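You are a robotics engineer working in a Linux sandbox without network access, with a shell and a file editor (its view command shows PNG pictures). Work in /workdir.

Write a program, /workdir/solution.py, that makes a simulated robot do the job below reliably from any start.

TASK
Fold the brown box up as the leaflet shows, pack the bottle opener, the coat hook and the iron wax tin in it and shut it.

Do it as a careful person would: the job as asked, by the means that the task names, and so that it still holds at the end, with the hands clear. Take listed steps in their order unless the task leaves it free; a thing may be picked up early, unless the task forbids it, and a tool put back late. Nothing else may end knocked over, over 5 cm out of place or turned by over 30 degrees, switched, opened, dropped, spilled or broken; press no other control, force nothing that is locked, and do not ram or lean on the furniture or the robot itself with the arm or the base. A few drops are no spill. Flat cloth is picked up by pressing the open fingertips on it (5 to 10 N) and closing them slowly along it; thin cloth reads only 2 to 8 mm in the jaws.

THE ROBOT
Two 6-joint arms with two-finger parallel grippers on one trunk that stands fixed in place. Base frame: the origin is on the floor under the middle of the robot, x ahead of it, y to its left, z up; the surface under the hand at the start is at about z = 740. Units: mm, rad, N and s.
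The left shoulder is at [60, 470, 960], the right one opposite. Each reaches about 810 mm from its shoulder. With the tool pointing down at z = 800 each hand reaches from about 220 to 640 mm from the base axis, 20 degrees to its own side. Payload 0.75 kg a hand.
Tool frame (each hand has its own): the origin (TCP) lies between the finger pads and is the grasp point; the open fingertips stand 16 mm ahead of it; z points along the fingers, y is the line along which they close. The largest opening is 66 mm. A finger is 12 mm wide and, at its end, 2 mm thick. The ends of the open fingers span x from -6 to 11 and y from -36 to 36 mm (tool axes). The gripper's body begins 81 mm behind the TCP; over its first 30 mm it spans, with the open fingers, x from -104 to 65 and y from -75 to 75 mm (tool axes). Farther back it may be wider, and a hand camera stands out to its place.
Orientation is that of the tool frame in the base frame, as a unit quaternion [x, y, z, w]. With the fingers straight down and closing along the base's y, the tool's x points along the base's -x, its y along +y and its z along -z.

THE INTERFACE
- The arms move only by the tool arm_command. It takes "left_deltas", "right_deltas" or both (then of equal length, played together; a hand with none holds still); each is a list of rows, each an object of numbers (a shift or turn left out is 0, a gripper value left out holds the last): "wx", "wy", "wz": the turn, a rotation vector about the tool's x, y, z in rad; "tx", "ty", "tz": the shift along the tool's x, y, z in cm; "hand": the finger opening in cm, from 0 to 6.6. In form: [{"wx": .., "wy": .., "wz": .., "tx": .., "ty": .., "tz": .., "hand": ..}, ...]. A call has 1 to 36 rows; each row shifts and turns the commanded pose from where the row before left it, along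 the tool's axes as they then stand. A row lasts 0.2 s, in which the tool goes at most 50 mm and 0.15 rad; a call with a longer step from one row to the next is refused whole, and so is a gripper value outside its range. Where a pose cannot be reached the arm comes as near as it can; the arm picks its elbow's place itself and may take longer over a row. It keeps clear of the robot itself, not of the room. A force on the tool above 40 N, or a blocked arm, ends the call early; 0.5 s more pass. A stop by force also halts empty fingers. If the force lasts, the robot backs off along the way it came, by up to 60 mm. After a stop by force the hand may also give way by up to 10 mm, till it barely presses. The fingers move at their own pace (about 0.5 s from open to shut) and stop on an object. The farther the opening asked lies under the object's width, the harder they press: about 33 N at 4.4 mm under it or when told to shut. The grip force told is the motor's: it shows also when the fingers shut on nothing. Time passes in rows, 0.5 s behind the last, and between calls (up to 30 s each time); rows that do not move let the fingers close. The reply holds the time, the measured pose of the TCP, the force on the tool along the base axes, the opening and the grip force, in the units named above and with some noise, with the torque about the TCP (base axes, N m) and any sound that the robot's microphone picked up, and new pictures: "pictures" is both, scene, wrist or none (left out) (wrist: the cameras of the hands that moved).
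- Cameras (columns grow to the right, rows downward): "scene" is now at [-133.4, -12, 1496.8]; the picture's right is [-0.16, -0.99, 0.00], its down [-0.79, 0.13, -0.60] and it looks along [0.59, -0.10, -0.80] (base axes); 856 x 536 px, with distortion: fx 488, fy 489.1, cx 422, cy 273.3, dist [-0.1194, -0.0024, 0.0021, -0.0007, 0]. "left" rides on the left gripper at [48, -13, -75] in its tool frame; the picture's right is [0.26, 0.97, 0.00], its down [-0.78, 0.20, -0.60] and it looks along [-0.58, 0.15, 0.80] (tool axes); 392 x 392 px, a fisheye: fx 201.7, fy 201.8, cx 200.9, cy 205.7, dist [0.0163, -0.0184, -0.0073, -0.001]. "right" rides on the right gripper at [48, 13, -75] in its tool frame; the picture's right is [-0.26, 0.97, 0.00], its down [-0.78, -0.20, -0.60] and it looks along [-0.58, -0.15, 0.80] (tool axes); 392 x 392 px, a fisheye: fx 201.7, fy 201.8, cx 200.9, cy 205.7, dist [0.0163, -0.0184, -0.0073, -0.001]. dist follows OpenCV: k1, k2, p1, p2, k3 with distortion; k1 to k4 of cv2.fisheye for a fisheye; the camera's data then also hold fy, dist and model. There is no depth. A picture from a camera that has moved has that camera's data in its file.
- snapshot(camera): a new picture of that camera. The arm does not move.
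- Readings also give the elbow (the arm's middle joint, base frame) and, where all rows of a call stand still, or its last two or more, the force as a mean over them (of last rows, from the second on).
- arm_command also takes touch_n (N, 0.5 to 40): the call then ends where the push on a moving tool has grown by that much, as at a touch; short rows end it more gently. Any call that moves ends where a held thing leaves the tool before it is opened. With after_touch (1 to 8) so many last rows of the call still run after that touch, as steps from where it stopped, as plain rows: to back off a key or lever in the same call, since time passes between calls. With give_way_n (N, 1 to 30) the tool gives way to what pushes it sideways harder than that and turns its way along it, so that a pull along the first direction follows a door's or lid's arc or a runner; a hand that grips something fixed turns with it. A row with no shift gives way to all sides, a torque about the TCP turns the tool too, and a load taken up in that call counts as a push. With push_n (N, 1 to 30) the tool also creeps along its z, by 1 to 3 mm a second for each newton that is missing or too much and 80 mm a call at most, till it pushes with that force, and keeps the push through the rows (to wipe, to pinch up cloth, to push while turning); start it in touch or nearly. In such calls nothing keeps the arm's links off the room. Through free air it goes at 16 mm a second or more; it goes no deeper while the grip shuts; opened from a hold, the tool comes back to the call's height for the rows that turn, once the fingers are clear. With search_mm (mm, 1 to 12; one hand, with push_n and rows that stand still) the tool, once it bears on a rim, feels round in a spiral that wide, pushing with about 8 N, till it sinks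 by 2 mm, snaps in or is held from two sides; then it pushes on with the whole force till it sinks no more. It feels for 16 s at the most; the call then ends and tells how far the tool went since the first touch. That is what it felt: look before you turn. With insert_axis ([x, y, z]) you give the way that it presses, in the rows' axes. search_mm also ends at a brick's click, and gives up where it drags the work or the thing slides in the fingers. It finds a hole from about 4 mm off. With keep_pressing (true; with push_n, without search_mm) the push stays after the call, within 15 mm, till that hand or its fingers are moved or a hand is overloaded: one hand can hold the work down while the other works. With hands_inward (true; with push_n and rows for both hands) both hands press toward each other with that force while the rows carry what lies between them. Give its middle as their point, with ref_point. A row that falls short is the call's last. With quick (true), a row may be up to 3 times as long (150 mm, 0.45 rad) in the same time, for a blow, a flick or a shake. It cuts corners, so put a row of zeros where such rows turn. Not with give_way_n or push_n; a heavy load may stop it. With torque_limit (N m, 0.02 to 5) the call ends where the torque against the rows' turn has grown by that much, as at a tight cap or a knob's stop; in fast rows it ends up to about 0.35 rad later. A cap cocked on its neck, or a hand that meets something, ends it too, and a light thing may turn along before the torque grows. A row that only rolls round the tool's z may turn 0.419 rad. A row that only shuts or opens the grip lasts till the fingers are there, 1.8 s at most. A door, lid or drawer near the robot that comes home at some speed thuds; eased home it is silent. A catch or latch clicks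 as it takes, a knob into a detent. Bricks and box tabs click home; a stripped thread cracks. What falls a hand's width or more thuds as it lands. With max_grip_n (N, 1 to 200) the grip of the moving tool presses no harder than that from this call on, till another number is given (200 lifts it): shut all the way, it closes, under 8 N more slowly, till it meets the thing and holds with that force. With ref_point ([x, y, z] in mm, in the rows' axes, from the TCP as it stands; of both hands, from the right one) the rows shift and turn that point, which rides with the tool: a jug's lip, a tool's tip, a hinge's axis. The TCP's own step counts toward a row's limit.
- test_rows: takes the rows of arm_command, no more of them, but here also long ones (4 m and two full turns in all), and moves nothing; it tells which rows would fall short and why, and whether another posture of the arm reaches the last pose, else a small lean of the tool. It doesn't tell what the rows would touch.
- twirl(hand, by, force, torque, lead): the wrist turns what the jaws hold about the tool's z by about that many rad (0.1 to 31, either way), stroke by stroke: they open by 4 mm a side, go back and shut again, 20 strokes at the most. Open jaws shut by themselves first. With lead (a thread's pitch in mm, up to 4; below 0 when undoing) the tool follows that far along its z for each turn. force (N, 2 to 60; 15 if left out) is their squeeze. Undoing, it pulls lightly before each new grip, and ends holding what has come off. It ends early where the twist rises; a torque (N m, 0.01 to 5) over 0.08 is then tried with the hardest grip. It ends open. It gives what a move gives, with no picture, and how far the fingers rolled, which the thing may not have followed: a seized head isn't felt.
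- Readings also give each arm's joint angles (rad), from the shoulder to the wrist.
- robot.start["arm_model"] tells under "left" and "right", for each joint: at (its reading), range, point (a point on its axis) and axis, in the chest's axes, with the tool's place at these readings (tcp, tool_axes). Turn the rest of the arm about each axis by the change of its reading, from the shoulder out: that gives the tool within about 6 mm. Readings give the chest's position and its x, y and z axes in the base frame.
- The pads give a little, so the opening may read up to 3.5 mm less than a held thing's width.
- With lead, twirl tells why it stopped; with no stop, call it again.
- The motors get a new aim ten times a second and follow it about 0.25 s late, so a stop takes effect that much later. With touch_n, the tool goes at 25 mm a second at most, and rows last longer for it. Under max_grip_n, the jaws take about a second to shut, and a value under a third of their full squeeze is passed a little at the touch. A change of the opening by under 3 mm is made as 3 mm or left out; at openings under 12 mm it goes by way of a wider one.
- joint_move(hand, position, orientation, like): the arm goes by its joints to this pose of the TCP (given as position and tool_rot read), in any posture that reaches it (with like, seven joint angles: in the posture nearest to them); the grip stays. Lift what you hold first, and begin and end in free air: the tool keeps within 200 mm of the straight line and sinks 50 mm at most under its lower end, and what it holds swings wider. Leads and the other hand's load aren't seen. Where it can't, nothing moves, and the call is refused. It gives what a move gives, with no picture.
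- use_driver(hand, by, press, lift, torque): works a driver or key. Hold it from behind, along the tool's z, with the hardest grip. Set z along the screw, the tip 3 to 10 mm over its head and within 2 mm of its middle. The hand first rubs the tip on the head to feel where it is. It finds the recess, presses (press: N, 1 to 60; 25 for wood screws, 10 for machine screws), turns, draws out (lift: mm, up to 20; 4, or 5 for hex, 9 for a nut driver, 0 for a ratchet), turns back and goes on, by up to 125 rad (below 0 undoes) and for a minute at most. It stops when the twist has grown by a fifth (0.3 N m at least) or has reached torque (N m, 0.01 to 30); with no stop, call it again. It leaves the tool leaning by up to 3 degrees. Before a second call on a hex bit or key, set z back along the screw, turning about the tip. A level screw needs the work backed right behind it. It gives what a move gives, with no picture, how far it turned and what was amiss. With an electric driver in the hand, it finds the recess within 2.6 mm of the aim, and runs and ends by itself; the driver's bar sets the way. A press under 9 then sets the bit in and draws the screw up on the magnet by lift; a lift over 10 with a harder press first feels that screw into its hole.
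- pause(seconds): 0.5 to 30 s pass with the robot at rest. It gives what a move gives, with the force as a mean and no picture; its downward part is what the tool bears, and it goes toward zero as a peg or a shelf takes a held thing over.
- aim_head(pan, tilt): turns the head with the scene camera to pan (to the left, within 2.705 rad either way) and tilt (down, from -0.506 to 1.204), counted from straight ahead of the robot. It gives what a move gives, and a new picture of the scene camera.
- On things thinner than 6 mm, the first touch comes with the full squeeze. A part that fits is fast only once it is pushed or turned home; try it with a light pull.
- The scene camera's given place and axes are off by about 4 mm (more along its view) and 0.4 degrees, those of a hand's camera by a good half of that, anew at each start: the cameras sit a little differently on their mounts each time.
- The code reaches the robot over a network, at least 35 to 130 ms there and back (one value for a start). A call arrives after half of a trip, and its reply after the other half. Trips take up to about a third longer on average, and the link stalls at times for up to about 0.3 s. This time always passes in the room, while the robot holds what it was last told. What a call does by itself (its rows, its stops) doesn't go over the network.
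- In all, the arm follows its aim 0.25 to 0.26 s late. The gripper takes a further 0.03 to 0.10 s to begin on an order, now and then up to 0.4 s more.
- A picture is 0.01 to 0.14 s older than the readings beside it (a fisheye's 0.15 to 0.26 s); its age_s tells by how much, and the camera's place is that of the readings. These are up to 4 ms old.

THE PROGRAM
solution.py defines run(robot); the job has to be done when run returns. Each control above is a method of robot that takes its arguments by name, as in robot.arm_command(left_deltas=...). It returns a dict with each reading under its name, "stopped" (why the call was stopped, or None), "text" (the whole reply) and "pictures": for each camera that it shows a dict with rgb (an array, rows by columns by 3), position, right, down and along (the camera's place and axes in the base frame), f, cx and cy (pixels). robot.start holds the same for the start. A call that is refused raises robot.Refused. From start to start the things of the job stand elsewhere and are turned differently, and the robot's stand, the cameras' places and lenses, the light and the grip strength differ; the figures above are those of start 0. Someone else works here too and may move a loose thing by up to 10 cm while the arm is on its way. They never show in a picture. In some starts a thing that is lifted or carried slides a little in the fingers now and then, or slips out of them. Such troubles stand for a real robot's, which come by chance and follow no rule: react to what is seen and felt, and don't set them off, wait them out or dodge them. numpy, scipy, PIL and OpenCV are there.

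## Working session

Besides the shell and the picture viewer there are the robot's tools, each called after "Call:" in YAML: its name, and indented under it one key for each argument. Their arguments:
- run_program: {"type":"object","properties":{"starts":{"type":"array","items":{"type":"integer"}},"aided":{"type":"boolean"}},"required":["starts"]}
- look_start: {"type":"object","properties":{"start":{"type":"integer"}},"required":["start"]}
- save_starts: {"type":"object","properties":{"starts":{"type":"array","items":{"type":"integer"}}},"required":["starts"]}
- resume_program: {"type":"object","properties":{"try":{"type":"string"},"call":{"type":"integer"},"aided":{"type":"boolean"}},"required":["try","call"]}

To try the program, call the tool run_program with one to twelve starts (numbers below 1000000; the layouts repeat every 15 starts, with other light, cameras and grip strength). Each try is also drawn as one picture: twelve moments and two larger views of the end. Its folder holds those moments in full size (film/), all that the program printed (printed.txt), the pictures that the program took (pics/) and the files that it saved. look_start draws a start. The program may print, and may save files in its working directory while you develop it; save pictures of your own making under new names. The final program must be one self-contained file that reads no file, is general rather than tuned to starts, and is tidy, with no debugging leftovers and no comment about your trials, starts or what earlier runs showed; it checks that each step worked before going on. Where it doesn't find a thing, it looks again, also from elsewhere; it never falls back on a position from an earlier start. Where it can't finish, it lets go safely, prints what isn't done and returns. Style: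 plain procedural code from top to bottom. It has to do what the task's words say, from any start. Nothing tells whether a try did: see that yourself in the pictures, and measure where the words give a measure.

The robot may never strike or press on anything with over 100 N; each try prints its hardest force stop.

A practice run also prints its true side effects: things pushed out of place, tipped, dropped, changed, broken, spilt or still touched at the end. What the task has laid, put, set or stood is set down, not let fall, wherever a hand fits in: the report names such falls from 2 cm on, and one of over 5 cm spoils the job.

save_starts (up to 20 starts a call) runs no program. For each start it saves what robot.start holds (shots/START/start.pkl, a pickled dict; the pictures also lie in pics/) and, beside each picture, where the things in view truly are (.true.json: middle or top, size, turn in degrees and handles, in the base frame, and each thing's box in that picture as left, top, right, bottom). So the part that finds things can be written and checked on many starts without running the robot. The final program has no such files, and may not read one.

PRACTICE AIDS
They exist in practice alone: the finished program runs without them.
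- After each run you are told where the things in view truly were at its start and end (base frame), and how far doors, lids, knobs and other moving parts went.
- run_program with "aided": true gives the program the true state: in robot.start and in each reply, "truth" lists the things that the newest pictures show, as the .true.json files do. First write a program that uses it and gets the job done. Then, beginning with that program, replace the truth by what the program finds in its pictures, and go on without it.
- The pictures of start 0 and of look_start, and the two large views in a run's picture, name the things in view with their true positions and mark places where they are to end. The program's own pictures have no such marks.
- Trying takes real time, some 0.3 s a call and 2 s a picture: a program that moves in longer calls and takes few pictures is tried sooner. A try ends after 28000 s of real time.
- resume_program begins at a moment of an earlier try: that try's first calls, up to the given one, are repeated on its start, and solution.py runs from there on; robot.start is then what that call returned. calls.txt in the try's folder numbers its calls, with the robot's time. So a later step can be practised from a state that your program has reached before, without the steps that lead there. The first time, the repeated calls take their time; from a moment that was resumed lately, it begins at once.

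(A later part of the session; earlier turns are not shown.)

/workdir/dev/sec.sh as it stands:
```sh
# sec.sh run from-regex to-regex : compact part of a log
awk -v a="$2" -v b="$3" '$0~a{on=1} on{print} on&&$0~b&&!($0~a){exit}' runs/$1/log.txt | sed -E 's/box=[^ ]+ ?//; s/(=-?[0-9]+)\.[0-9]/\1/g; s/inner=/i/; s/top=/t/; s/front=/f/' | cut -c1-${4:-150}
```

```bash
cd /workdir; for r in 076_start16 076_start29 076_start17 074_start15 074_start19; do echo == $r; sh dev/sec.sh $r 'MARK 10' 'Trouble|MARK 11' 130 | head -42; done
```

```text
== 076_start16
MARK 10 call=815 t=1438 
#817 seen 198 0.004 0.91 [341.2  44.9   0.7] back:38.0 lid:3.6 
 822l [0 209 66] e[1 -0 4] F2 g65.9/0 back=41
 823l [-0 149 66] e[-1 0 -1] F2 g65.8/0 back=58 lid=1
 824l [-0 109 66] e[1 1 -3] F3 g65.8/0 back=76 lid=2
 825l [-0 89 66] e[1 2 -1] F2 g65.8/0 back=87 lid=3
 826l [0 67 66] e[1 -1 2] F2 g65.9/0 back=90 lid=22
 827l [0 63 64] e[2 1 1] F-1 g66.0/0 lid=31
 828l [-0 59 62] e[2 1 -1] F-1 g65.9/0 lid=42
 829l [-0 56 59] e[2 1 -2] F-2 g65.7/0 lid=53
 830l [-0 53 55] e[2 1 -1] F-2 g65.8/0 lid=63
 833l [0 53 55] e[-1 -1 -1] F-3 g65.9/0 lid=65 flap=41
 834l [-0 53 55] e[-2 -2 0] F-2 g66.0/1 lid=66 flap=45
 835l [0 53 55] e[-2 -2 0] F-4 g66.0/0 lid=68
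 836l [-0 52 55] e[-2 -2 1] F-2 g66.0/0 lid=71 flap=42
 837l [-0 51 54] e[-2 -4 1] F-2 g66.0/0 lid=75 flap=38
 838l [-0 51 52] e[-2 -4 -1] F3 g66.0/0 lid=78
 839l [-0 50 51] e[-2 -4 -1] F1 g66.0/0 lid=81
 840l [-0 49 50] e[-2 -4 -1] F1 g66.0/1 lid=83
 842l [0 48 47] e[-3 -5 -2] F2 g66.0/0 
 845r [-0 -52 56] e[0 1 -1] F8 g49.4/0 lid=87 flap=16
 847l [-0 91 139] e[-3 -2 -2] F-1 g65.9/0 flap=15
 848l [-7 355 244] e[-3 0 -3] F1 g65.9/0 flap=13
 850r [0 -52 58] e[0 1 -1] F-3 g49.6/0 back=89 flap=23
 851r [0 -110 127] e[2 3 0] F-3 g49.6/0 nbe=89 lid=51 flap=25 fbe=89
 852r [-16 -445 244] e[2 1 0] F2 g65.6/0 back=49
#855 seen 188 0.045 0.81 [340.2  40.    1. ] lid:1.6 
#855 seen 186 0.045 0.81 [340.2  40.1   0.9] lid:1.6 
Trouble in shutting the lid: the lid does not stay shut
== 076_start29
MARK 10 call=1243 t=2082 
#1245 seen 278 0.008 0.93 [341.9  38.8   0.1] back:34.1 lid:8.9 
 1250l [0 209 66] e[0 -3 1] F3 g65.5/0 back=36
 1251l [0 149 66] e[-0 2 -0] F3 g65.5/0 back=53 lid=8
 1252l [-0 109 66] e[1 1 0] F2 g65.5/0 back=73 lid=10
 1253l [-0 89 66] e[1 1 0] F3 g65.5/0 back=85
 1254l [-0 67 66] e[1 -0 3] F4 g65.8/1 back=90 f90 lid=23
 1255l [0 63 64] e[2 -0 1] F-1 g65.8/0 lid=34
 1256l [-0 59 62] e[2 0 -0] F-2 g65.5/0 lid=45
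 1257l [0 56 59] e[2 0 0] F-4 g65.5/0 lid=54
 1258l [-0 53 55] e[2 0 0] F-1 g65.5/0 lid=63
 1260r [-0 -85 128] e[-1 -1 -0] F1 g49.9/0 f89
 1261l [-0 53 55] e[1 -1 2] F-2 g65.8/1 lid=65 flap=49
 1262l [-0 53 55] e[1 -1 2] F-2 g65.8/1 lid=68
 1263l [-0 53 55] e[1 -2 3] F-0 g66.0/1 lid=72 flap=46
 1264l [-0 52 55] e[1 -2 3] F0 g66.0/1 back=89 lid=75 flap=39
 1265l [-0 51 54] e[1 -2 3] F1 g66.0/1 lid=80
 1266l [-0 51 52] e[-5 -9 2] F2 g65.5/0 back=90
 1267l [-0 50 51] e[-6 -9 1] F1 g65.5/0 lid=83
 1268l [-0 49 50] e[-5 -9 1] F1 g65.5/0 lid=85 flap=34
 1270l [-0 48 47] e[-5 -9 0] F2 g65.5/0 flap=31
 1272r [-0 -52 95] e[-2 0 -0] F2 g49.9/0 lid=84 flap=32
 1273r [0 -52 56] e[-3 2 3] F13 g50.2/0 back=89 lid=88 flap=10
 1274l [0 58 55] e[1 1 -2] F-3 g65.5/0 flap=9
 1278r [-3 -51 62] e[-1 0 -2] F-3 g50.2/0 back=90 i96 lid=87 flap=18 t82
 1279r [-3 -109 131] e[0 1 -2] F-4 g49.9/0 nbe=89 lid=51 flap=22 fbe=88
 1280r [-13 -439 244] e[-1 -2 -2] F1 g66.0/0 back=49 lid=51
#1283 seen 214 0.055 0.85 [340.1  29.5   0.6] lid:1.0 
#1283 seen 311 0.038 0.86 [339.6  57.2   0.6] lid:11.9 
Trouble in shutting the lid: the lid does not stay shut
== 076_start17
MARK 10 call=666 t=1144 
#668 seen 288 0.007 0.94 [340.   40.    0.2] back:38.1 lid:2.5 
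 673l [0 209 66] e[-0 -3 4] F2 g66.1/0 back=41
 674l [0 149 66] e[2 -1 -1] F3 g66.1/0 back=58 lid=1
 675l [0 109 66] e[0 2 -1] F3 g65.8/0 back=77 lid=2
 676l [-0 89 66] e[1 1 0] F3 g66.1/0 back=88 lid=3
 677l [0 67 66] e[0 -0 2] F4 g66.1/0 back=90 lid=24
 678l [0 63 64] e[1 2 0] F-2 g66.1/0 lid=33
 679l [0 59 62] e[1 2 -0] F-4 g65.8/0 lid=44
 680l [0 56 59] e[1 3 0] F-3 g65.8/0 lid=53
 681l [0 53 55] e[1 1 1] F-2 g65.8/0 lid=63
 685l [0 53 55] e[1 -1 2] F-2 g66.1/0 flap=66
 686l [0 53 55] e[1 -1 2] F-3 g66.1/0 flap=86
 687l [0 52 55] e[2 -0 2] F-2 g66.1/0 back=89 lid=64 flap=96
 688l [0 51 54] e[2 0 2] F-0 g66.1/0 lid=67 flap=104
 689l [0 51 52] e[2 -1 2] F6 g66.1/0 back=90 lid=68 flap=108
 690l [0 50 51] e[2 -1 2] F3 g66.1/0 lid=72 flap=109
 691l [-0 49 50] e[2 -1 2] F6 g66.1/0 lid=74 flap=110
 692l [0 48 48] e[2 -1 2] F6 g66.1/0 lid=77 flap=106
 693l [0 48 47] e[2 -1 2] F4 g66.1/0 lid=80 flap=99
 694l [0 48 47] e[2 1 1] F4 g66.1/0 back=88 lid=83 flap=93
 695r [0 -52 95] e[-1 1 1] F1 g50.0/0 back=87 lid=84 flap=92
 696r [0 -52 56] e[-3 -4 -7] F8 g50.0/0 back=90 lid=92 flap=88 fbe=96
 698l [0 91 139] e[3 1 -1] F-2 g66.1/0 far=89
 699l [-9 360 244] e[2 1 0] F1 g66.1/0 flap=87
 701r [-3 -56 53] e[-2 -1 -2] F-3 g50.0/0 back=87 nbe=89 lid=94 flap=85
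 703r [-12 -440 244] e[-0 -2 -2] F-0 g66.1/0 fbe=92
#706 seen 236 0.005 0.95 [338.7  39.9  -0.5] lid:89.2 
MARK 11 call=706 t=1212 back=87 f89 i98 nbe=89 nfe=89 nw=90 near=89 lid=94 flap=85 fbe=92 ffe=89 fw=91 far=89 t81
== 074_start15
MARK 10 call=657 t=1189 
#659 seen 251 0.008 0.88 [341.6  40.7   0.1] back:36.0 lid:4.4 
 664l [-0 209 66] e[-1 -1 2] F3 g66.1/0 back=40
 665l [0 149 66] e[1 1 -1] F2 g65.8/0 back=58 lid=1
 666l [0 109 66] e[1 1 -2] F3 g65.8/0 back=76 lid=2
 667l [0 89 66] e[2 2 -1] F4 g65.8/0 back=87 lid=4
 668l [0 67 66] e[2 0 1] F4 g66.1/0 back=90 lid=23
 669l [0 63 64] e[2 1 -0] F-2 g66.1/0 lid=33
 670l [0 59 62] e[2 1 -1] F-2 g65.8/0 lid=44
 671l [-0 56 59] e[1 1 -1] F-2 g65.8/0 lid=54
 672l [-0 53 55] e[1 -0 -1] F-2 g65.8/0 lid=64
 674r [0 -85 128] e[-0 -2 -1] F1 g50.0/0 
 675l [-0 53 55] e[3 -1 1] F-3 g66.1/0 lid=63 flap=53
 676l [0 53 55] e[3 -2 1] F-3 g66.1/0 flap=64
 677l [0 53 55] e[3 -2 1] F-1 g66.1/0 back=89 lid=64 flap=76
 678l [-0 52 55] e[3 1 1] F-1 g66.1/0 back=84 nbe=91 lid=71 flap=86 fbe=91
 679l [-0 51 54] e[3 2 1] F0 g66.1/0 nbe=89 lid=72 flap=94 fbe=89
 680l [0 51 52] e[3 1 1] F6 g66.1/0 lid=74 flap=99
 681l [-0 50 51] e[4 1 1] F4 g66.1/0 back=85 lid=77 flap=101
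 682l [-0 49 50] e[4 1 1] F5 g66.1/0 lid=79 flap=103
 683l [-0 48 48] e[4 -0 1] F5 g66.1/0 back=87 lid=81 flap=103
 684l [0 48 47] e[4 0 1] F6 g66.1/0 back=86 lid=84 flap=92
 685l [0 48 47] e[4 0 0] F5 g66.1/0 lid=85
 687r [-0 -52 56] e[-1 -4 -8] F10 g50.0/0 back=87 lid=94 flap=85
 692r [-2 -56 52] e[-0 0 -4] F2 g50.0/0 
 693r [-2 -114 121] e[0 1 -0] F-2 g50.0/0 
#697 seen 248 0.004 0.89 [339.4  38.1  -0.9] lid:88.6 
MARK 11 call=697 t=1260 back=87 f89 i95 nbe=89 nfe=89 nw=90 near=89 lid=95 flap=84 fbe=89 ffe=89 fw=91 far=89 t84
== 074_start19
MARK 10 call=802 t=1484 
#804 seen 251 0.013 0.90 [344.3  41.7   0.3] back:33.7 lid:9.0 
 809l [0 209 66] e[-1 -2 0] F3 g65.5/0 back=40
 810l [0 149 66] e[0 1 1] F3 g65.5/0 back=58
 811l [0 109 66] e[0 1 1] F3 g65.5/0 back=78 lid=2
 812l [0 89 66] e[1 2 1] F1 g65.5/0 back=88 lid=3
 813l [-0 67 66] e[2 0 3] F6 g66.0/2 back=90 lid=23
 814l [0 63 64] e[2 1 2] F-2 g65.8/0 lid=33
 815l [0 59 62] e[2 1 1] F-2 g65.5/0 lid=43
 816l [-0 56 59] e[1 1 1] F-3 g65.5/0 lid=53
 817l [0 53 55] e[1 0 1] F-1 g65.5/0 lid=62
 820l [0 53 55] e[2 -2 4] F-2 g66.0/1 flap=57
 821l [0 53 55] e[2 -2 4] F0 g66.0/2 lid=63 flap=65
 822l [0 53 55] e[3 -2 4] F-3 g66.0/1 back=89 lid=65 flap=78
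 823l [-0 52 55] e[3 0 3] F0 g66.0/1 back=85 lid=69 flap=90
 824l [0 51 54] e[3 1 3] F3 g66.0/1 back=85 nbe=89 lid=71 flap=99 fbe=89
 825l [-0 51 52] e[3 0 3] F6 g66.0/1 back=86 lid=72 flap=106
 826l [-0 50 51] e[4 -1 3] F4 g66.0/1 back=88 lid=73 flap=111
 827l [0 49 50] e[3 -2 3] F3 g66.0/1 back=90 flap=115
 828l [0 48 48] e[3 -2 3] F5 g65.8/1 nbe=90 lid=76 flap=116 fbe=90
 829l [0 48 47] e[4 -2 3] F4 g65.8/0 lid=78 flap=111
 830l [-0 48 47] e[4 0 2] F3 g65.5/0 back=86 nbe=89 lid=84 flap=98 fbe=89
 831r [-0 -52 95] e[-0 0 -1] F1 g49.9/0 flap=92
 832r [-0 -52 56] e[-2 -3 -7] F4 g49.9/0 back=90 nbe=93 lid=92 flap=87 fbe=93 far=89
 837r [-2 -56 53] e[0 1 1] F-4 g49.9/0 back=88 nbe=90 near=89 lid=94 flap=85
 839r [-17 -442 244] e[0 -0 -0] F1 g66.0/0 fbe=90
#842 seen 280 0.019 0.94 [346.   39.5  -0.7] lid:91.6 
MARK 11 call=842 t=1554 back=88 f89 i97 nbe=90 nfe=89 nw=91 near=89 lid=94 flap=85 fbe=90 ffe=89 fw=90 far=89 t81
```

```bash
cd /workdir; python3 dev/curls.py 'CURL (near|far) i' runs/076_start* runs/074_start* | cut -c1-330
```

```text
== runs/076_start16
near i14 s0 f0 l0: (3.0 -2.2 @-5.2/0.19) |62.9/9 near=2 |55.1/6 near=62 => near:34.1 near=33.1
near i19 s1 f34 l0: |58.9/4 near=36 |42.9/2 near=78 |35.5/0 near=103 |23.9/0 near=118 |14.7/0 near=134 |13.0/9 near=138 |5.6/5 near=140 |7.5/12 near=146 => near:88.9 near=88.3
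far i14 s0 f0 l0: (2.7 -0.1 @-3.2/1.22) |60.4/10  |60.2/8 far=3 |51.4/0 far=5 => far:6.1
far i14 s0 f6 l0: (2.6 -0.2 @-3.6/1.12) |60.2/9  |60.0/10 far=8 |49.4/0 f0 near=87 far=25 => far:23.6
far i16 s0 f24 l0: (2.7 1.5 @-1.6/0.00) |57.3/9  |56.6/9 far=29 |49.1/0 far=79 => far:47.8 far=43.8
far i22 s1 f48 l0: |50.8/4 far=45 |39.9/0 far=81 |38.6/0 far=100 |27.2/0 far=114 |16.2/0 far=128 |12.1/8 far=138 |11.4/9 far=139 |6.0/10 far=141 => far:87.0 far=85.6
far i28 s1 f87 l0: |47.7/4  |44.5/0 f0 |43.5/0 far=101 |31.7/0 far=115 |20.6/0 far=131 |15.1/8 far=142 |14.0/8 far=144 |11.4/10 far=146 => far:93.0 far=91.2
== runs/076_start17
near i14 s0 f1 l0: (2.9 -0.2 @-3.2/0.55) |56.3/10  |56.3/10 near=2 |58.8/0 near=13 => near:10.6
near i14 s0 f11 l0: (2.7 -0.3 @-3.2/0.66) |54.2/8  |54.2/8 near=16 |48.6/0 near=69 => near:41.4 near=37.8
near i22 s1 f41 l0: |54.9/3 near=39 |40.6/0 near=79 |38.5/0 near=98 |26.9/0 near=113 |16.4/0 near=127 |12.2/8 near=138 |11.2/10 near=141 |7.0/16 near=146 => near:89.9 near=88.2
far i14 s0 f0 l0: (2.4 -0.2 @-3.6/0.22) |63.0/10 far=2 |51.4/0 far=7 => far:7.7
far i14 s0 f8 l0: (2.2 -0.3 @-3.6/0.56) |62.3/9  |61.9/10 far=10 |52.5/0 far=64 => far:27.1 far=34.8
far i17 s0 f27 l0: (2.4 1.6 @-1.6/0.00) |54.9/9  |51.4/4 near=87 far=43 |48.3/0 far=85 => far:48.5 far=47.4
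far i22 s1 f49 l0: |51.8/4 far=49 |40.6/0 far=84 |39.5/0 far=102 |28.7/0 far=114 |17.8/0 far=128 |13.3/8 far=137 |12.6/8 far=139 |7.3/11 far=143 => far:88.2 far=86.6
== runs/076_start19
near i14 s0 f0 l0: (2.8 -2.3 @-5.2/0.04) |60.7/9  |60.5/9 near=2 |54.1/1 near=60 => near:29.5 near=32.1
near i18 s0 f30 l0: (2.9 1.7 @-1.6/0.00) |52.0/5 near=39 |50.4/0 near=43 |46.0/0 near=87 => near:46.5 near=49.1
near i22 s1 f46 l0: |41.9/4 near=61 |38.4/0 near=85 |37.5/0 near=102 |26.5/0 near=116 |16.1/0 near=132 |13.6/8 near=139 |12.9/9 near=141 |2.1/30 near=139 |26.0/0 near=79 => near:78.3
near i28 s1 f78 l0: |46.7/2  |43.7/0 near=87 |42.8/0 near=103 |30.6/0 near=117 |19.3/0 near=136 |16.3/8 near=143 |15.4/8 near=145 |14.3/10 near=148 => near:95.7 near=94.9
far i14 s0 f0 l0: (2.8 -0.1 @-3.2/1.10) |59.6/8  |59.3/9 far=3 |50.6/0 far=4 => far:5.2
far i14 s0 f5 l0: (3.0 0.2 @-3.2/1.19) |60.5/9  |60.3/9 far=7 |50.1/0 far=23 => far:22.3
far i15 s0 f22 l0: (2.8 1.2 @-1.6/0.00) |56.1/9  |55.4/8 far=27 |48.3/0 far=77 => far:46.0 far=42.0
far i22 s1 f46 l0: |53.1/4 far=43 |40.7/0 far=81 |39.1/0 far=99 |27.1/0 far=113 |16.1/0 far=128 |12.2/9 far=136 |11.0/10 far=139 |7.1/12 far=143 => far:88.2 far=86.8
== runs/076_start22
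near i15 s0 f18 l0: (3.1 1.8 @-1.6/0.00) |60.0/10  |60.0/9 near=2 |49.6/0 near=1 => near:1.5
near i14 s0 f1 l0: (3.1 0.2 @-3.2/0.78) |59.2/10  |59.2/10 near=2 |53.6/2 near=57 => near:31.6 near=30.1
near i18 s1 f32 l0: |55.2/7 near=33 |42.8/2 near=73 |35.2/0 near=99 |25.2/0 near=112 |15.2/0 near=124 |10.4/9 near=137 |3.2/12 near=141 => near:86.6 near=85.0
near i28 s1 f87 l0: |47.2/2  |44.4/0  |43.6/0 near=101 |32.0/0 near=115 |20.8/0 near=131 |16.4/9 near=142 |15.2/8 near=145 |14.4/9 near=147 => near:96.2 near=94.6
far i14 s0 f-0 l0: (2.2 -0.8 @-3.2/0.41) |61.2/10  |60.8/10 far=2 |52.8/0 far=10 => far:9.6
far i14 s0 f10 l0: (2.3 -0.8 @-3.2/1.00) |60.0/10  |60.0/10 far=13 |51.2/0 far=68 => far:45.4 far=37.0
far i22 s1 f45 l0: |58.4/4 far=38 |40.0/0 far=84 |38.4/0 far=102 |27.2/0 far=116 |16.4/0 far=131 |13.6/8 far=137 |12.4/9 far=141 |4.8/10 far=143 => far:87.9 far=86.8
== runs/076_start29
near i14 s0 f1 l0: (3.2 0.1 @-3.2/0.56) |59.0/9  |59.0/10 near=2 |53.8/1 near=56 => near:26.8 near=29.6
near i17 s0 f27 l0: (3.1 1.6 @-1.6/0.00) |51.7/6 near=35 |50.2/0 near=40 |46.3/0 near=84 => near:47.6 near=46.9
near i22 s1 f48 l0: |43.2/4 near=61 |39.0/0 near=87 |38.0/0 near=104 |26.3/0 near=118 |16.6/0 near=134 |14.6/8 near=139 |13.5/8 near=142 |8.3/16 near=147 => near:91.1 near=90.1
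far i14 s0 f1 l0: (3.3 0.9 @-2.4/0.29) |61.9/10  |61.6/9 far=2 |51.5/0 far=1 => far:2.7
far i14 s0 f3 l0: (3.1 0.8 @-2.8/0.67) |62.4/9  |62.4/9 far=4 |53.3/2 far=56 => far:26.9 far=28.9
far i17 s0 f27 l0: (3.2 1.9 @-1.6/0.00) |57.2/9  |51.5/5 far=42 |47.8/0 far=85 => far:49.4 far=47.5
far i22 s1 f49 l0: |53.3/4  |41.1/0 far=83 |39.8/0 far=101 |28.3/0 far=114 |17.4/0 near=89 far=126 |12.5/9 far=137 |12.2/8 far=139 |4.9/11 far=141 => far:87.1 far=85.9
far i28 s1 f87 l0: |49.7/3  |45.8/0  |45.0/0 far=100 |33.8/0 far=114 |23.9/0 far=127 |15.9/6 far=142 |15.1/8 far=144 |12.5/10 far=146 => far:93.1 far=91.8
== runs/074_start15
near i14 s0 f1 l0: (2.2 -0.6 @-2.5) |61.9/12  |43.0/0  => near:0.1
near i14 s0 f0 l0: (2.2 -0.7 @-2.7) |59.8/11  |53.2/10 near=57 => near:31.2 near=29.8
near i18 s1 f31 l0: |56.7/6  |48.6/5 near=64 |36.4/0 near=97 |24.8/0 near=113 |12.9/0 near=128 |9.8/10 near=137 |7.0/13 near=140 => near:86.4 near=84.9
near i28 s1 f86 l0: |46.5/2  |42.3/0 near=86 |41.3/0 near=102 |28.3/0 near=118 |17.8/0 near=136 |15.4/9 near=142 |14.7/8 near=143 |6.3/20 near=150 => near:91.8 near=90.4
far i14 s0 f0 l0: (2.4 -0.2 @-3.1) |61.9/11  |40.2/0 near=89 far=8 => far:8.6
far i14 s0 f9 l0: (2.1 -0.5 @-3.3) |59.5/10  |45.5/7 far=55 => far:39.8 far=29.1
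far i22 s1 f40 l0: |62.6/4  |52.5/4 far=67 |37.8/0 far=102 |25.9/0 far=117 |15.7/0 far=134 |13.6/9 far=138 |12.9/9 far=141 |4.5/3 far=137 |9.4/23 far=145 => far:91.4 far=89.8
== runs/074_start16
near i14 s0 f1 l0: (3.1 0.3 @-2.5) |45.0/0  => near:2.3
near i14 s0 f2 l0: (2.9 0.1 @-2.7) |41.7/0 near=24 => near:25.2
near i16 s1 f25 l0: |59.3/6  |53.0/4 near=56 |38.1/2 near=95 |26.0/0 near=110 |14.3/0 near=124 |9.6/9 near=136 |8.7/19 near=142 => near:86.7 near=86.7
near i28 s1 f87 l0: |47.7/2  |43.8/0 near=88 |42.4/0 near=104 |29.3/0 near=120 |18.7/0 near=140 |15.9/8 near=146 |15.2/8 near=148 |6.6/21 near=152 => near:92.6 near=91.8
far i14 s0 f1 l0: (2.6 -0.1 @-2.9) |60.1/10  |40.8/0 far=4 => far:5.0
far i14 s0 f5 l0: (2.6 -0.2 @-3.3) |59.1/9  |45.6/8 far=52 => far:41.0 far=26.3
far i22 s1 f41 l0: |60.2/4  |51.1/5 far=61 |37.6/0 far=94 |27.3/0 far=107 |15.3/0 far=122 |7.5/3 far=128 |6.0/0 far=131 |5.0/16 far=138 => far:85.2 far=82.9
far i28 s1 f85 l0: |62.8/4  |45.9/0  |44.0/0 far=100 |31.4/0 far=116 |20.1/0 far=133 |16.4/8 far=139 |14.8/9 far=142 |13.5/2 far=136 |7.7/12 far=146 => far:90.6 far=88.5
== runs/074_start19
near i14 s0 f1 l0: (3.0 0.3 @-2.5) |43.7/0  => near:-2.4
near i14 s0 f-2 l0: (2.8 -0.2 @-2.9) |62.1/9  |55.2/9 near=58 => near:22.8
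near i16 s0 f23 l0: (2.7 -0.1 @-3.0) |48.5/6 near=34 |42.6/0 near=86 => near:48.1 near=48.2
near i22 s1 f48 l0: |44.4/4 near=59 |39.3/0 near=86 |38.4/0 near=103 |28.3/0 near=115 |17.9/0 near=130 |14.5/7 near=139 |13.6/9 near=142 |6.2/12 near=148 => near:89.5 near=88.6
far i14 s0 f0 l0: (2.5 -0.4 @-2.9) |60.7/9  |40.9/0 far=4 => far:5.4
far i14 s0 f5 l0: (2.4 -0.4 @-2.5) |60.3/9  |48.3/8 far=55 => far:26.4 far=26.1
far i17 s1 f26 l0: |61.0/4  |52.4/4 far=54 |44.4/4 far=79 |43.5/9 far=80 => far:47.6 near=87.8 far=46.1
far i22 s1 f48 l0: |56.1/4  |38.9/0 far=82 |38.9/0 far=99 |29.2/0 far=111 |19.1/0 far=123 |12.2/9 far=137 |11.0/10 far=140 |6.0/13 far=143 => far:88.3 far=87.0
== runs/074_start22
near i14 s0 f14 l0: (3.1 0.4 @-2.9) |61.6/8  |43.6/0 near=6 => near:5.8
near i14 s0 f6 l0: (3.5 0.8 @-3.1) |57.6/9  |51.2/10 near=63 => near:36.4 near=34.0
near i20 s1 f36 l0: |58.0/3  |41.6/2 near=78 |36.4/0 near=102 |26.8/0 near=114 |16.8/0 near=127 |12.8/8 near=138 |12.0/9 near=141 |7.6/14 near=144 => near:89.1 near=87.7
far i14 s0 f-0 l0: (1.9 -1.0 @-2.5) |62.8/9  |43.6/0 far=7 => far:7.1
far i14 s0 f7 l0: (2.1 -0.7 @-2.5) |61.6/9  |49.6/8 far=63 => far:25.7 far=29.3
far i16 s1 f26 l0: |56.4/6  |43.2/4 far=62 |32.0/0 near=87 far=91 |20.8/0 far=107 |11.6/0 far=118 |5.6/0 far=125 |3.2/10 far=137 => far:82.6 far=81.2
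far i28 s1 f83 l0: |45.6/0 far=84 |44.0/0 far=102 |33.6/0 far=114 |24.0/0 far=126 |17.2/7 far=139 |16.0/8 far=142 |10.0/13 far=147 => far:91.5 far=90.1
== runs/074_start23
near i14 s0 f0 l0: (2.8 0.1 @-2.5) |61.2/9  |42.0/0 near=0 => near:-0.4
near i14 s0 f-0 l0: (2.8 -0.0 @-2.5) |61.6/8  |53.5/8 near=58 => near:28.3 near=30.2
near i17 s1 f28 l0: |53.5/5 near=32 |38.1/1 near=77 |32.9/0 near=101 |22.8/0 near=114 |13.3/0 near=126 |8.8/11 near=137 |6.3/14 near=141 => near:86.3 near=85.2
near i28 s1 f86 l0: |47.2/2  |44.1/0  |43.8/0 near=100 |32.5/0 near=114 |21.3/0 near=130 |15.7/9 near=142 |15.0/8 near=144 |6.6/18 near=152 => near:92.0 near=91.0
far i14 s0 f0 l0: (2.8 0.0 @-3.0) |61.9/9  |45.5/0 far=8 => far:9.6
far i14 s0 f10 l0: (2.8 0.1 @-3.2) |60.9/9  |50.0/9 far=65 => far:38.4 far=34.2
far i21 s1 f38 l0: |58.4/6  |40.6/1 far=82 |38.8/0 far=101 |29.4/0 far=112 |19.9/0 far=124 |13.3/8 far=137 |12.6/8 far=139 |5.9/13 far=145 => far:89.0 far=87.6
```

```bash
cd /workdir; sh dev/sec.sh 076_start16 'MARK 4' 'MARK 5' 150 | head -30; grep -h -B3 'MARK 4' runs/076_start*/log.txt runs/074_start*/log.txt | grep -o '[nf][fb]e=-[0-9.]*' | tr '\n' ' '; echo; grep -n -A14 'CURL near inset 28' runs/076_start22/log.txt | cut -c1-170
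```

```text
MARK 4 call=252 t=418 
#255 seen 225 0.011 0.95 [346.4 219.7   1. ] 
#264 seen 245 0.007 0.81 [373.4 117.8   0.4] near=88
#272 ear 2.2 f-2 ffe=147
#280 ear 0.0 f0 fbe=-13 ffe=86
Trouble in folding the ears: the far back ear was missed
#283 where ['fold_ears:893', 'fold_ear:831'] 
#290 seen 268 0.006 0.98 [370.1 115.   -1.1] 
#298 ear 2.2 fbe=157 far=89
#311 ear 2.2 f-1 nfe=148 near=89 fbe=93
#319 ear 2.3 f-0 nbe=158 nfe=87
MARK 5 call=325 t=613 nbe=93 nfe=87 near=88 fbe=93 ffe=85 far=89
fbe=-27.9 ffe=-27.9 fbe=-58.6 ffe=-58.6 fbe=-28.9 ffe=-28.8 fbe=-14.8 ffe=-14.6 fbe=-23.2 ffe=-22.8 fbe=-7.4 ffe=-7.2 fbe=-16.6 ffe=-16.3 fbe=-22.8 ffe=-22.5 fbe=-7.7 ffe=-7.5 fbe=-15.9 ffe=-15.6 fbe=-24.4 ffe=-24.1 fbe=-9.0 ffe=-8.7 fbe=-26.3 ffe=-26.4 fbe=-55.4 ffe=-55.2 fbe=-27.9 ffe=-27.8 fbe=-22.9 ffe=-22.9 fbe=-47.2 ffe=-47.2 fbe=-22.7 ffe=-22.7 fbe=-22.0 ffe=-21.8 fbe=-30.6 ffe=-30.0 fbe=-12.2 ffe=-11.9 fbe=-16.8 ffe=-16.5 fbe=-24.6 ffe=-24.3 fbe=-8.3 ffe=-8.1 fbe=-25.6 ffe=-25.4 fbe=-42.8 ffe=-42.3 fbe=-19.4 ffe=-19.0 fbe=-19.6 ffe=-19.3 fbe=-27.8 ffe=-27.8 fbe=-11.4 ffe=-11.3 
47:CURL near inset 28 stage 1 fold 87 lean 0
48- 154l [-96 10 2] e[0 0 -0] F21 g65.6/0 
49- 155l [-96 10 2] e[8 -0 -0] F17 g47.2/2 box=403,191,0/2/0
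50- 156l [-85 10 12] e[-0 1 -1] F27 g44.4/0 
51- 157l [-80 10 18] e[-1 0 0] F24 g43.6/0 box=404,191,0/2/0 near=101.4
52- 158l [-76 10 15] e[0 0 -0] F22 g32.0/0 near=115.3
53- 159l [-72 10 11] e[0 -0 0] F24 g20.8/0 near=131.4
54- 160l [-68 10 7] e[-2 -0 2] F26 g16.4/9 nbe=-16.3 nfe=-16.2 near=142.5
55- 161l [-66 10 6] e[-3 -0 4] F29 g15.2/8 nbe=-23.6 nfe=-23.7 near=145.0
56- 162l [-64 10 4] e[-3 -0 5] F32 g14.4/9 box=405,190,0/2/0 nbe=-29.7 nfe=-29.7 near=147.6
57-#163 held box=406,190,0/2/0 nbe=-73.3 nfe=-73.3 near=159.2
58-#168 seen 372 0.002 0.93 [403.4 192.4   3. ] near:96.2 box=407,193,1/3/0 nbe=-40.3 nfe=-40.3 near=94.6
59-#171 seen 371 0.002 0.93 [403.4 192.4   3.1] far:-0.3 
60-#180 seen 318 0.005 0.78 [366.2 214.7  -0.3] box=369,216,1/-1/0 near=89.7
61-CURL far inset 14 stage 0 fold -0 lean 0
```

```bash
cd /workdir; python3 dev/curls.py 'CURL flap@9' runs/076_start{16,17,29} runs/074_start* | cut -c1-200; python3 dev/curls.py 'CURL top' runs/076_start{16,17,29} runs/074_start* | cut -c1-200
```

```text
== runs/076_start16
flap i22 s0 f-0 l0: (2.8 -0.0 @-3.2/1.00) |63.2/10 flap=2 |45.3/0 flap=0 => flap:2.8
flap i22 s0 f3 l0: (2.9 0.2 @-3.2/0.27) |62.1/10  |62.1/9 flap=2 |43.6/0 flap=0 => flap:2.2
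flap i22 s0 f2 l0: (2.9 -0.3 @-3.6/1.80) |61.8/9  |61.7/10 flap=2 |42.6/0 flap=1 => flap:3.5
flap i22 s0 f3 l0: (2.7 -0.4 @-3.6/1.94) |60.2/10  |60.1/10 flap=3 |49.0/8 flap=69 => flap:34.1 flap=37.7
== runs/076_start17
flap i22 s0 f-1 l0: (2.0 -1.2 @-4.0/0.91) |57.7/9  |57.7/9 flap=2 |47.9/8 flap=66 => flap:30.7 flap=36.1
flap i22 s0 f31 l0: (2.2 1.0 @-1.6/0.00) |43.0/7 flap=54 |41.3/0 flap=59 |37.4/0 flap=100 => flap:55.6 flap=56.9
== runs/076_start29
flap i22 s0 f0 l0: (2.9 0.0 @-3.2/0.38) |63.4/9 flap=2 |45.0/0 flap=0 => flap:0.8
flap i22 s0 f1 l0: (3.1 0.1 @-3.6/0.75) |58.2/10  |58.2/9 flap=1 |43.4/0 flap=0 => flap:1.2
flap i22 s0 f1 l0: (3.1 0.1 @-3.2/0.61) |63.2/9 flap=2 |45.2/0 flap=0 => flap:1.8
flap i22 s0 f2 l0: (2.8 -0.0 @-3.2/0.30) |64.2/10 flap=2 |43.7/0 flap=0 => flap:1.2
flap i22 s0 f1 l0: (3.1 -0.1 @-3.2/0.92) |62.9/9  |62.9/9 flap=2 |43.4/0 flap=0 => flap:1.0
flap i22 s0 f1 l0: (3.1 0.1 @-3.2/0.27) |64.2/10 flap=2 |46.3/0 flap=0 => flap:1.0
flap i22 s0 f1 l0: (2.9 -0.3 @-3.6/1.36) |61.6/10  |61.4/9 flap=2 |46.5/0 flap=0 => flap:1.5
flap i22 s0 f1 l0: (3.0 0.0 @-3.6/1.22) |62.7/10  |62.4/9 flap=2 |43.7/0 flap=0 => flap:1.2
flap i22 s0 f1 l0: (3.0 0.2 @-3.2/0.34) |63.7/10 flap=2 |46.0/0 flap=0 => flap:1.9
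== runs/074_start15
flap i22 s0 f-2 l0: (1.7 -1.2 @-3.1) |61.6/10  |39.9/0 flap=6 => flap:7.8
flap i22 s0 f8 l0: (1.7 -1.2 @-3.3) |61.9/11  |46.5/8 flap=77 => flap:39.8 flap=41.9
== runs/074_start16
flap i22 s0 f-0 l0: (2.7 -0.2 @-3.2) |61.0/10  |42.7/0  => flap:2.8
flap i22 s0 f3 l0: (2.3 -0.6 @-3.6) |62.3/10  |39.7/0 flap=2 => flap:4.3
flap i22 s0 f4 l0: (2.6 -0.0 @-3.1) |58.9/9  |47.5/8 flap=69 => flap:25.9 flap=37.4
flap i22 s0 f26 l0: (2.6 -0.3 @-3.3) |45.2/6 flap=49 |39.0/0 flap=97 => flap:52.3 flap=55.0
== runs/074_start19
flap i22 s0 f-1 l0: (2.3 -0.6 @-3.1) |40.7/0  => flap:3.1
flap i22 s0 f3 l0: (2.3 -0.6 @-2.9) |40.9/0  => flap:2.9
flap i22 s0 f3 l0: (2.5 -0.2 @-2.5) |62.8/9 flap=0 |40.7/0  => flap:4.3
flap i22 s0 f4 l0: (2.4 -0.3 @-2.5) |40.9/0  => flap:3.6
flap i22 s0 f4 l0: (2.3 -0.5 @-2.9) |43.9/0  => flap:3.6
flap i22 s0 f4 l0: (2.4 -0.4 @-2.9) |41.4/0  => flap:5.2
flap i22 s0 f5 l0: (2.3 -0.4 @-3.1) |43.5/0 flap=2 => flap:8.6
flap i22 s0 f9 l0: (2.5 -0.2 @-2.5) |49.9/9 flap=73 => flap:35.2 flap=39.3
== runs/074_start22
flap i22 s0 f0 l0: (1.8 -0.8 @-3.0) |61.6/9  |44.0/0  => flap:0.8
flap i22 s0 f1 l0: (1.8 -1.0 @-2.7) |62.0/9  |40.8/0  => flap:0.9
flap i22 s0 f1 l0: (1.9 -0.9 @-3.0) |62.0/10  |41.2/0  => flap:1.9
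flap i22 s0 f2 l0: (1.8 -1.0 @-3.2) |61.2/10  |43.2/0  => flap:2.2
flap i22 s0 f2 l0: (1.9 -1.0 @-3.0) |61.2/9  |41.6/0  => flap:-0.0
flap i22 s0 f-0 l0: (1.8 -1.3 @-3.3) |60.8/9  |41.2/0  => flap:0.6
flap i22 s0 f1 l0: (1.7 -1.0 @-3.1) |60.8/10  |44.0/0  => flap:0.6
flap i22 s0 f1 l0: (2.0 -0.7 @-3.1) |61.6/9  |41.2/0  => flap:1.0
flap i22 s0 f1 l0: (2.1 -0.6 @-2.8) |61.6/10  |40.8/0  => flap:2.2
== runs/074_start23
flap i22 s0 f-1 l0: (2.2 -0.4 @-3.0) |40.9/0 flap=0 => flap:2.0
flap i22 s0 f2 l0: (2.2 -0.4 @-3.0) |50.8/8 flap=72 => flap:34.4 flap=38.7
== runs/076_start16
top i10 s0 f-0 l0: (2.5 -0.2 @-2.4/0.58) |63.7/10 i1 t1 |54.7/0 i-1 t5 => top:4.1
top i10 s0 f4 l0: (2.7 -0.1 @-3.2/1.33) |60.6/10  |60.4/9 i0 t7 |54.7/0 far=91 t6 => top:6.5
top i10 s0 f6 l0: (2.6 -0.0 @-2.4/0.23) |63.5/10 t7 |56.4/3 i15 t33 => top:16.2 inner=2.4 top=14.2
== runs/076_start17
top i10 s0 f2 l0: (3.0 0.3 @-2.4/0.90) |62.3/9 t0 |61.9/9 i1 t1 |56.7/3 i14 t28 => top:12.4 inner=1.7 top=10.8
== runs/076_start29
top i10 s0 f-0 l0: |66.0/0 t0 (3.3 1.2 @-2.4/0.26) |63.7/10 near=90 |63.7/9 i1 t2 |57.7/0 i-0 t0 => top:1.4
top i10 s0 f1 l0: (3.2 0.5 @-2.8/0.66) |63.7/9 i1 t1 |57.2/0 i-0 far=91 t0 => top:1.1
top i10 s0 f1 l0: (3.3 0.6 @-3.6/0.40) |62.9/9 i1 t1 |57.2/3 i15 t28 => top:10.1 inner=-1.3 top=10.9
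top i10 s0 f10 l0: (3.3 0.8 @-3.6/0.30) |62.4/9  |62.1/9 i-0 t11 |55.1/0 i13 t38 => top:17.6 inner=-1.0 top=17.6
== runs/074_start15
top i10 s0 f-1 l0: |65.1/0 t0 (2.7 -0.1 @-2.9) |61.6/11  |49.7/11 i14 t23 => top:7.2 front=-0.8 inner=1.9 top=6.4
top i10 s0 f7 l0: |65.5/0 f-0 (2.8 -0.0 @-2.9) |60.9/9  |48.3/10 i18 far=91 t28 => top:13.2 inner=4.7 far=90.5 top=9.3
== runs/074_start16
top i10 s0 f0 l0: (2.6 -0.2 @-2.5) |62.1/10 t0 |52.7/4 i13 t26 => top:5.6 front=-0.5 inner=-1.3 top=6.8
top i10 s0 f6 l0: (2.7 -0.1 @-2.5) |61.4/10  |49.9/10 i13 far=91 t29 => top:9.3 inner=-1.4 far=89.2 top=10.2
top i10 s0 f9 l0: (2.9 0.1 @-2.5) |61.0/10  |51.1/5 i12 t35 => top:12.9 inner=-1.2 top=14.5
== runs/074_start19
top i10 s0 f-0 l0: |66.0/0 t0 (2.7 -0.0 @-2.9) |60.5/9  |50.6/8 i13 t25 => top:6.1 inner=-1.0 top=7.7
top i10 s0 f6 l0: (3.0 0.2 @-2.7) |59.8/9  |49.7/7 i13 far=92 t30 => top:10.6 inner=-1.4 far=87.6 top=12.2
top i10 s0 f11 l0: (2.7 0.0 @-3.2) |58.2/9  |48.5/8 i12 t38 => top:16.2 inner=-1.0 top=17.2
== runs/074_start22
top i10 s0 f0 l0: |64.4/0 t0 (3.6 0.9 @-3.1) |59.2/9  |51.2/7 i14 t26 => top:7.4 inner=-1.4 top=9.0
top i10 s0 f7 l0: (3.4 0.7 @-3.4) |60.0/9  |50.4/9 i13 far=91 t32 => top:12.6 inner=-1.4 far=90.8 top=13.5
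== runs/074_start23
top i10 s0 f0 l0: |66.1/0 t0 (3.2 0.5 @-3.4) |58.1/10  |50.4/6 i14 t25 => top:6.9 inner=-1.4 top=7.5
top i10 s0 f7 l0: (3.3 0.6 @-3.2) |59.8/10  |50.0/10 i13 t31 => top:12.3 inner=-1.4 top=12.7
```

```bash
cd /workdir; python3 dev/curls.py 'CURL (near|far) wing' runs/076_start{16,17,29} runs/074_start{15,19,22,23} | sed -E 's/ wing i/W i/; s/ l0:/:/' | cut -c1-210; sed -n 1,60p dev/dry.py
```

```text
== runs/076_start16
nearW i22 s0 f-2: (3.1 0.0 @-3.2/0.63) |59.6/10  |59.5/9 nw=2 |49.3/10 nw=69 => wing:28.6 nw=38.1
nearW i22 s0 f29: (3.0 1.4 @-1.6/0.00) |44.5/5 nw=47 |41.6/0 nw=54 |41.9/4 nw=68 |63.8/0 nw=39 fw=0 => wing:32.0
nearW i22 s1 f32: |49.2/4 nw=44 |39.5/0 nw=80 |37.6/0 nw=98 |25.7/0 nw=117 |15.0/0 nw=138 |8.9/14 nw=155 => wing:92.8 nw=92.8
farW i22 s0 f2: (2.6 -0.2 @-3.6/1.26) |57.8/10  |57.6/10 fw=3 |45.0/0 fw=14 => wing:17.1
farW i22 s0 f17: (2.7 1.1 @-1.6/0.00) |60.4/10  |60.0/10 fw=19 |43.3/0 fw=84 => wing:46.2 fw=47.4
farW i22 s1 f46: |47.9/5  |39.3/0 fw=79 |38.1/0 fw=96 |28.5/0 fw=111 |17.8/0 fw=127 |8.2/10 fw=152 => wing:88.3 fw=86.6
farW i46 s2 f88: |20.8/0 fw=165 => wing:98.1 fw=95.9
== runs/076_start17
nearW i22 s0 f1: (2.9 -0.5 @-3.6/0.75) |54.6/10  |54.6/9 nw=2 |46.9/32 nw=64 => wing:35.9 nw=37.4
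nearW i22 s1 f36: |50.4/3  |39.9/0 nw=76 |38.5/0 nw=94 |26.6/0 nw=112 |16.1/0 nw=129 |8.4/21 nw=152 => wing:92.5 nw=90.8
farW i22 s0 f1: (2.4 -0.3 @-3.6/0.72) |61.6/9  |61.6/9 fw=3 |44.4/0 fw=12 => wing:12.8
farW i22 s0 f13: (2.3 -0.6 @-3.6/1.30) |60.2/10  |59.8/9 fw=15 |45.1/3 fw=82 => wing:48.0 fw=46.5
farW i22 s1 f48: |47.9/5 fw=48 |40.2/0 fw=81 |39.2/0 fw=97 |28.0/0 fw=113 |17.1/0 fw=129 |8.8/16 fw=153 => wing:93.0 fw=91.3
== runs/076_start29
nearW i22 s0 f-0: (3.1 -0.1 @-3.2/0.61) |61.1/9  |61.1/9 nw=2 |45.0/0 nw=13 => wing:11.7
nearW i22 s0 f12: (3.3 -0.1 @-3.2/1.04) |58.0/9  |56.9/9 nw=17 |42.9/0 nw=87 => wing:48.8 nw=49.1
nearW i22 s1 f49: |41.3/4 nw=57 |38.0/0 nw=83 |37.4/0 nw=98 |25.7/0 nw=116 |15.6/0 nw=134 |8.8/14 nw=155 => wing:93.6 nw=92.3
farW i22 s0 f2: (3.4 0.7 @-3.2/1.26) |59.5/10  |59.3/9 fw=3 |47.8/0 fw=9 => wing:10.6
farW i22 s0 f11: (3.1 0.8 @-2.4/0.39) |62.1/9  |61.9/9 fw=13 |46.5/8 fw=81 => wing:46.4 fw=47.4
farW i22 s1 f46: |46.3/6  |40.0/0 fw=79 |39.0/0 fw=95 |28.3/0 fw=112 |16.9/0 fw=128 |8.1/19 fw=151 => wing:88.0 fw=86.0
farW i46 s2 f88: |20.0/0 fw=167 => wing:99.2 fw=96.6
== runs/074_start15
nearW i22 s0 f1: (1.8 -0.9 @-2.8) |58.4/11  |40.9/0 nw=9 => wing:6.7
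nearW i22 s0 f7: (2.1 -0.7 @-2.9) |53.2/9  |44.1/23 nw=73 => wing:39.4 nw=41.6
nearW i22 s1 f39: |47.9/4  |38.1/0 nw=79 |36.4/0 nw=98 |25.2/0 nw=115 |14.0/0 nw=136 |8.8/14 nw=153 => wing:92.9 nw=91.4
farW i22 s0 f0: (2.0 -0.8 @-2.8) |61.6/11  |40.2/0 fw=17 => wing:18.2
farW i22 s0 f18: (2.1 -0.7 @-2.8) |59.8/10  |41.6/0 fw=79 => wing:43.4 fw=44.8
farW i22 s1 f43: |41.6/3 fw=77 |37.8/0 fw=98 |25.9/0 fw=115 |15.4/0 fw=135 |9.1/10 fw=154 => wing:94.0 fw=91.8
== runs/074_start19
nearW i22 s0 f1: (3.0 -0.1 @-2.5) |41.6/0 nw=6 => wing:3.3
nearW i22 s0 f3: (2.6 -0.2 @-2.5) |47.6/6 nw=80 => wing:39.4 nw=42.7
nearW i22 s1 f39: |47.4/4 nw=65 |40.0/0 nw=93 |28.5/0 nw=112 |17.2/0 nw=130 |8.7/16 nw=154 => wing:93.3 nw=92.1
farW i22 s0 f1: (2.3 -0.5 @-2.5) |61.9/9  |43.5/0  => wing:1.1
farW i22 s0 f1: (2.3 -0.4 @-2.5) |60.5/9  |41.4/0 fw=1 => wing:2.1
farW i22 s0 f2: (2.2 -0.6 @-2.5) |61.4/9  |41.6/0 fw=14 => wing:15.3
farW i22 s0 f15: (2.2 -0.7 @-2.7) |58.7/9  |42.1/2 fw=86 => wing:49.1 fw=47.7
farW i22 s1 f49: |40.7/2 fw=76 |38.4/0 fw=95 |26.9/0 fw=112 |17.7/0 fw=125 |9.2/1 fw=152 => wing:92.2 fw=90.5
== runs/074_start22
nearW i22 s0 f-1: (2.8 -0.0 @-2.8) |61.2/9  |50.0/10 nw=70 => wing:38.7 nw=39.1
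nearW i22 s1 f39: |44.4/4 nw=69 |38.0/0 nw=95 |26.0/0 nw=114 |16.0/0 nw=131 |8.4/21 nw=154 => wing:93.1 nw=91.5
farW i22 s0 f-0: (1.8 -1.1 @-2.7) |62.0/9  |42.4/0 fw=12 => wing:12.9
farW i22 s0 f13: (1.7 -1.1 @-2.5) |60.8/10  |42.4/1 fw=77 => wing:37.5 fw=40.8
farW i22 s1 f37: |46.4/3 fw=68 |39.6/0 fw=88 |29.2/0 fw=106 |20.0/0 fw=120 |11.6/0 fw=138 |7.6/11 fw=149 => wing:84.9 fw=83.5
farW i46 s2 f85: |20.0/0 fw=167 => wing:98.2 fw=96.2
== runs/074_start23
nearW i22 s0 f-1: (2.5 -0.4 @-2.5) |61.9/9  |45.1/0  => wing:1.1
nearW i22 s0 f1: (2.7 -0.1 @-2.8) |61.2/9  |49.0/8 nw=70 => wing:32.9 nw=37.8
nearW i22 s1 f33: |48.6/4 nw=40 |38.5/0 nw=79 |37.4/0 nw=96 |25.5/0 nw=115 |15.7/0 nw=132 |8.4/21 nw=154 => wing:92.4 nw=91.8
farW i22 s0 f1: (2.8 0.0 @-2.8) |61.2/10  |43.4/0 fw=9 => wing:10.8
farW i22 s0 f11: (2.5 -0.4 @-2.9) |61.9/10  |45.1/8 fw=80 => wing:45.0 fw=44.6
farW i22 s1 f45: |40.9/2 fw=78 |38.8/0 fw=97 |28.0/0 fw=113 |18.5/0 fw=128 |8.8/9 fw=154 => wing:89.6 fw=87.6
"""Dry run of solution.py: kinematics and clearances only.  python3 dev/dry.py [-v]"""
import sys, runpy, pickle, numpy as np
from scipy.spatial import cKDTree
from scipy.spatial.transform import Rotation
import types
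S = types.ModuleType('S'); exec(compile(open('/workdir/solution.py').read(), 'solution.py', 'exec'), S.__dict__)
def brick(x, y, z, step=8):
    g = [np.linspace(a, b, max(2, int((b - a) / step) + 1)) for a, b in (x, y, z)]
    P = np.stack(np.meshgrid(*g, indexing='ij'), -1).reshape(-1, 3)
    return P[np.any((P == P.min(0)) | (P == P.max(0)), 1)]
def hand_points(arm, gap):
    parts = {}
    for f in (-1, 1):
        pts = []
        for z in np.linspace(16, -76, 24):
            d = 16 - z; w = min(5.5 + d * 0.33, 28); c = 2.5 * max(0, 1 - d / 68)
            for x in np.linspace(c - w, c + w, 2 + int(w / 3)):
                for y in np.linspace(0.114 * d, min(2 + 0.424 * d, 34), 2 + int(d / 20)):
                    pts.append((x, f * (gap / 2 + y), z))
        parts['finger%+d' % f] = np.array(pts)
    parts['rail'] = brick((-22, 22), (-75, 75), (-103, -76))
    parts['d405'] = np.vstack([brick((-115, -55), (-23, 23), (-140, -95)), brick((-60, -20), (-20, 20), (-125, -100))])
    parts['eye'] = brick((48, 70), (-13 * arm.side - 11, -13 * arm.side + 11), (-92, -70))
    parts['wrist'] = brick((-28, 28), (-28, 28), (-215, -103), 14)
    return parts
def world(arm, q, gap):
    p, R = S.true_pose(arm, q)
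    out = {k: p + v @ R.T for k, v in hand_points(arm, gap).items()}
    _, _, J, _ = S.chain(q); J = J + S.shoulder(arm)
    ring = brick((-25, 25), (-25, 25), (-25, 25), 25)
    out['forearm'] = np.vstack([J[2] + t * (J[3] - J[2]) + ring for t in np.linspace(0, 1, 8)])
    return out
def panel_clear(P, skip=()):
    import cv2
    axes, org = S.panel_frames(S.box.folds); best = {}
    for i, (name, (*_, outline)) in enumerate(S.PANELS.items()):
        L = (P - org[i]) @ axes[i]; o = np.array(outline)
        d = np.linalg.norm(np.maximum(0, np.maximum(np.r_[o.min(0), 0] - L, L - np.r_[o.max(0), 3])), axis=1)
        best[name] = d.min()
    return best
class Refused(Exception): pass
class Fake:
    Refused = Refused; start = {}
    def __init__(s): s.pose = {}; s.gap = {}; s.q = {}; s.n = 0
    def reply(s):
        r = dict(time=0, stopped=None, text='click', pictures={})
        for arm in (S.left, S.right):
            if not hasattr(arm, 'q'): arm.q, arm.gap = S.unchain(S.vec(330, 400 * arm.side, 1000) - S.shoulder(arm), S.DOWN), 66.0
            p, R = S.told_pose(arm, arm.q)
            r.update({arm.name + '_position': p, arm.name + '_tool_rot': Rotation.from_matrix(R).as_quat(), arm.name + '_finger_gap': max(arm.gap, 2.2),
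                      arm.name + '_contact_force': np.zeros(3), arm.name + '_ft_torque': np.zeros(3), arm.name + '_gripper_force': 10.0})
        return r
    def __getattr__(s, name): return lambda **k: s.reply()
FAKE = Fake(); LOG = []
old_rows_to, old_send = S.rows_to, S.send
def rows_to(arm, q, *a):
    LOG.append((arm, q)); return old_rows_to(arm, q, *a)
def send(arm, rows, **o):
    worst = {}
    def note(k, d):
```

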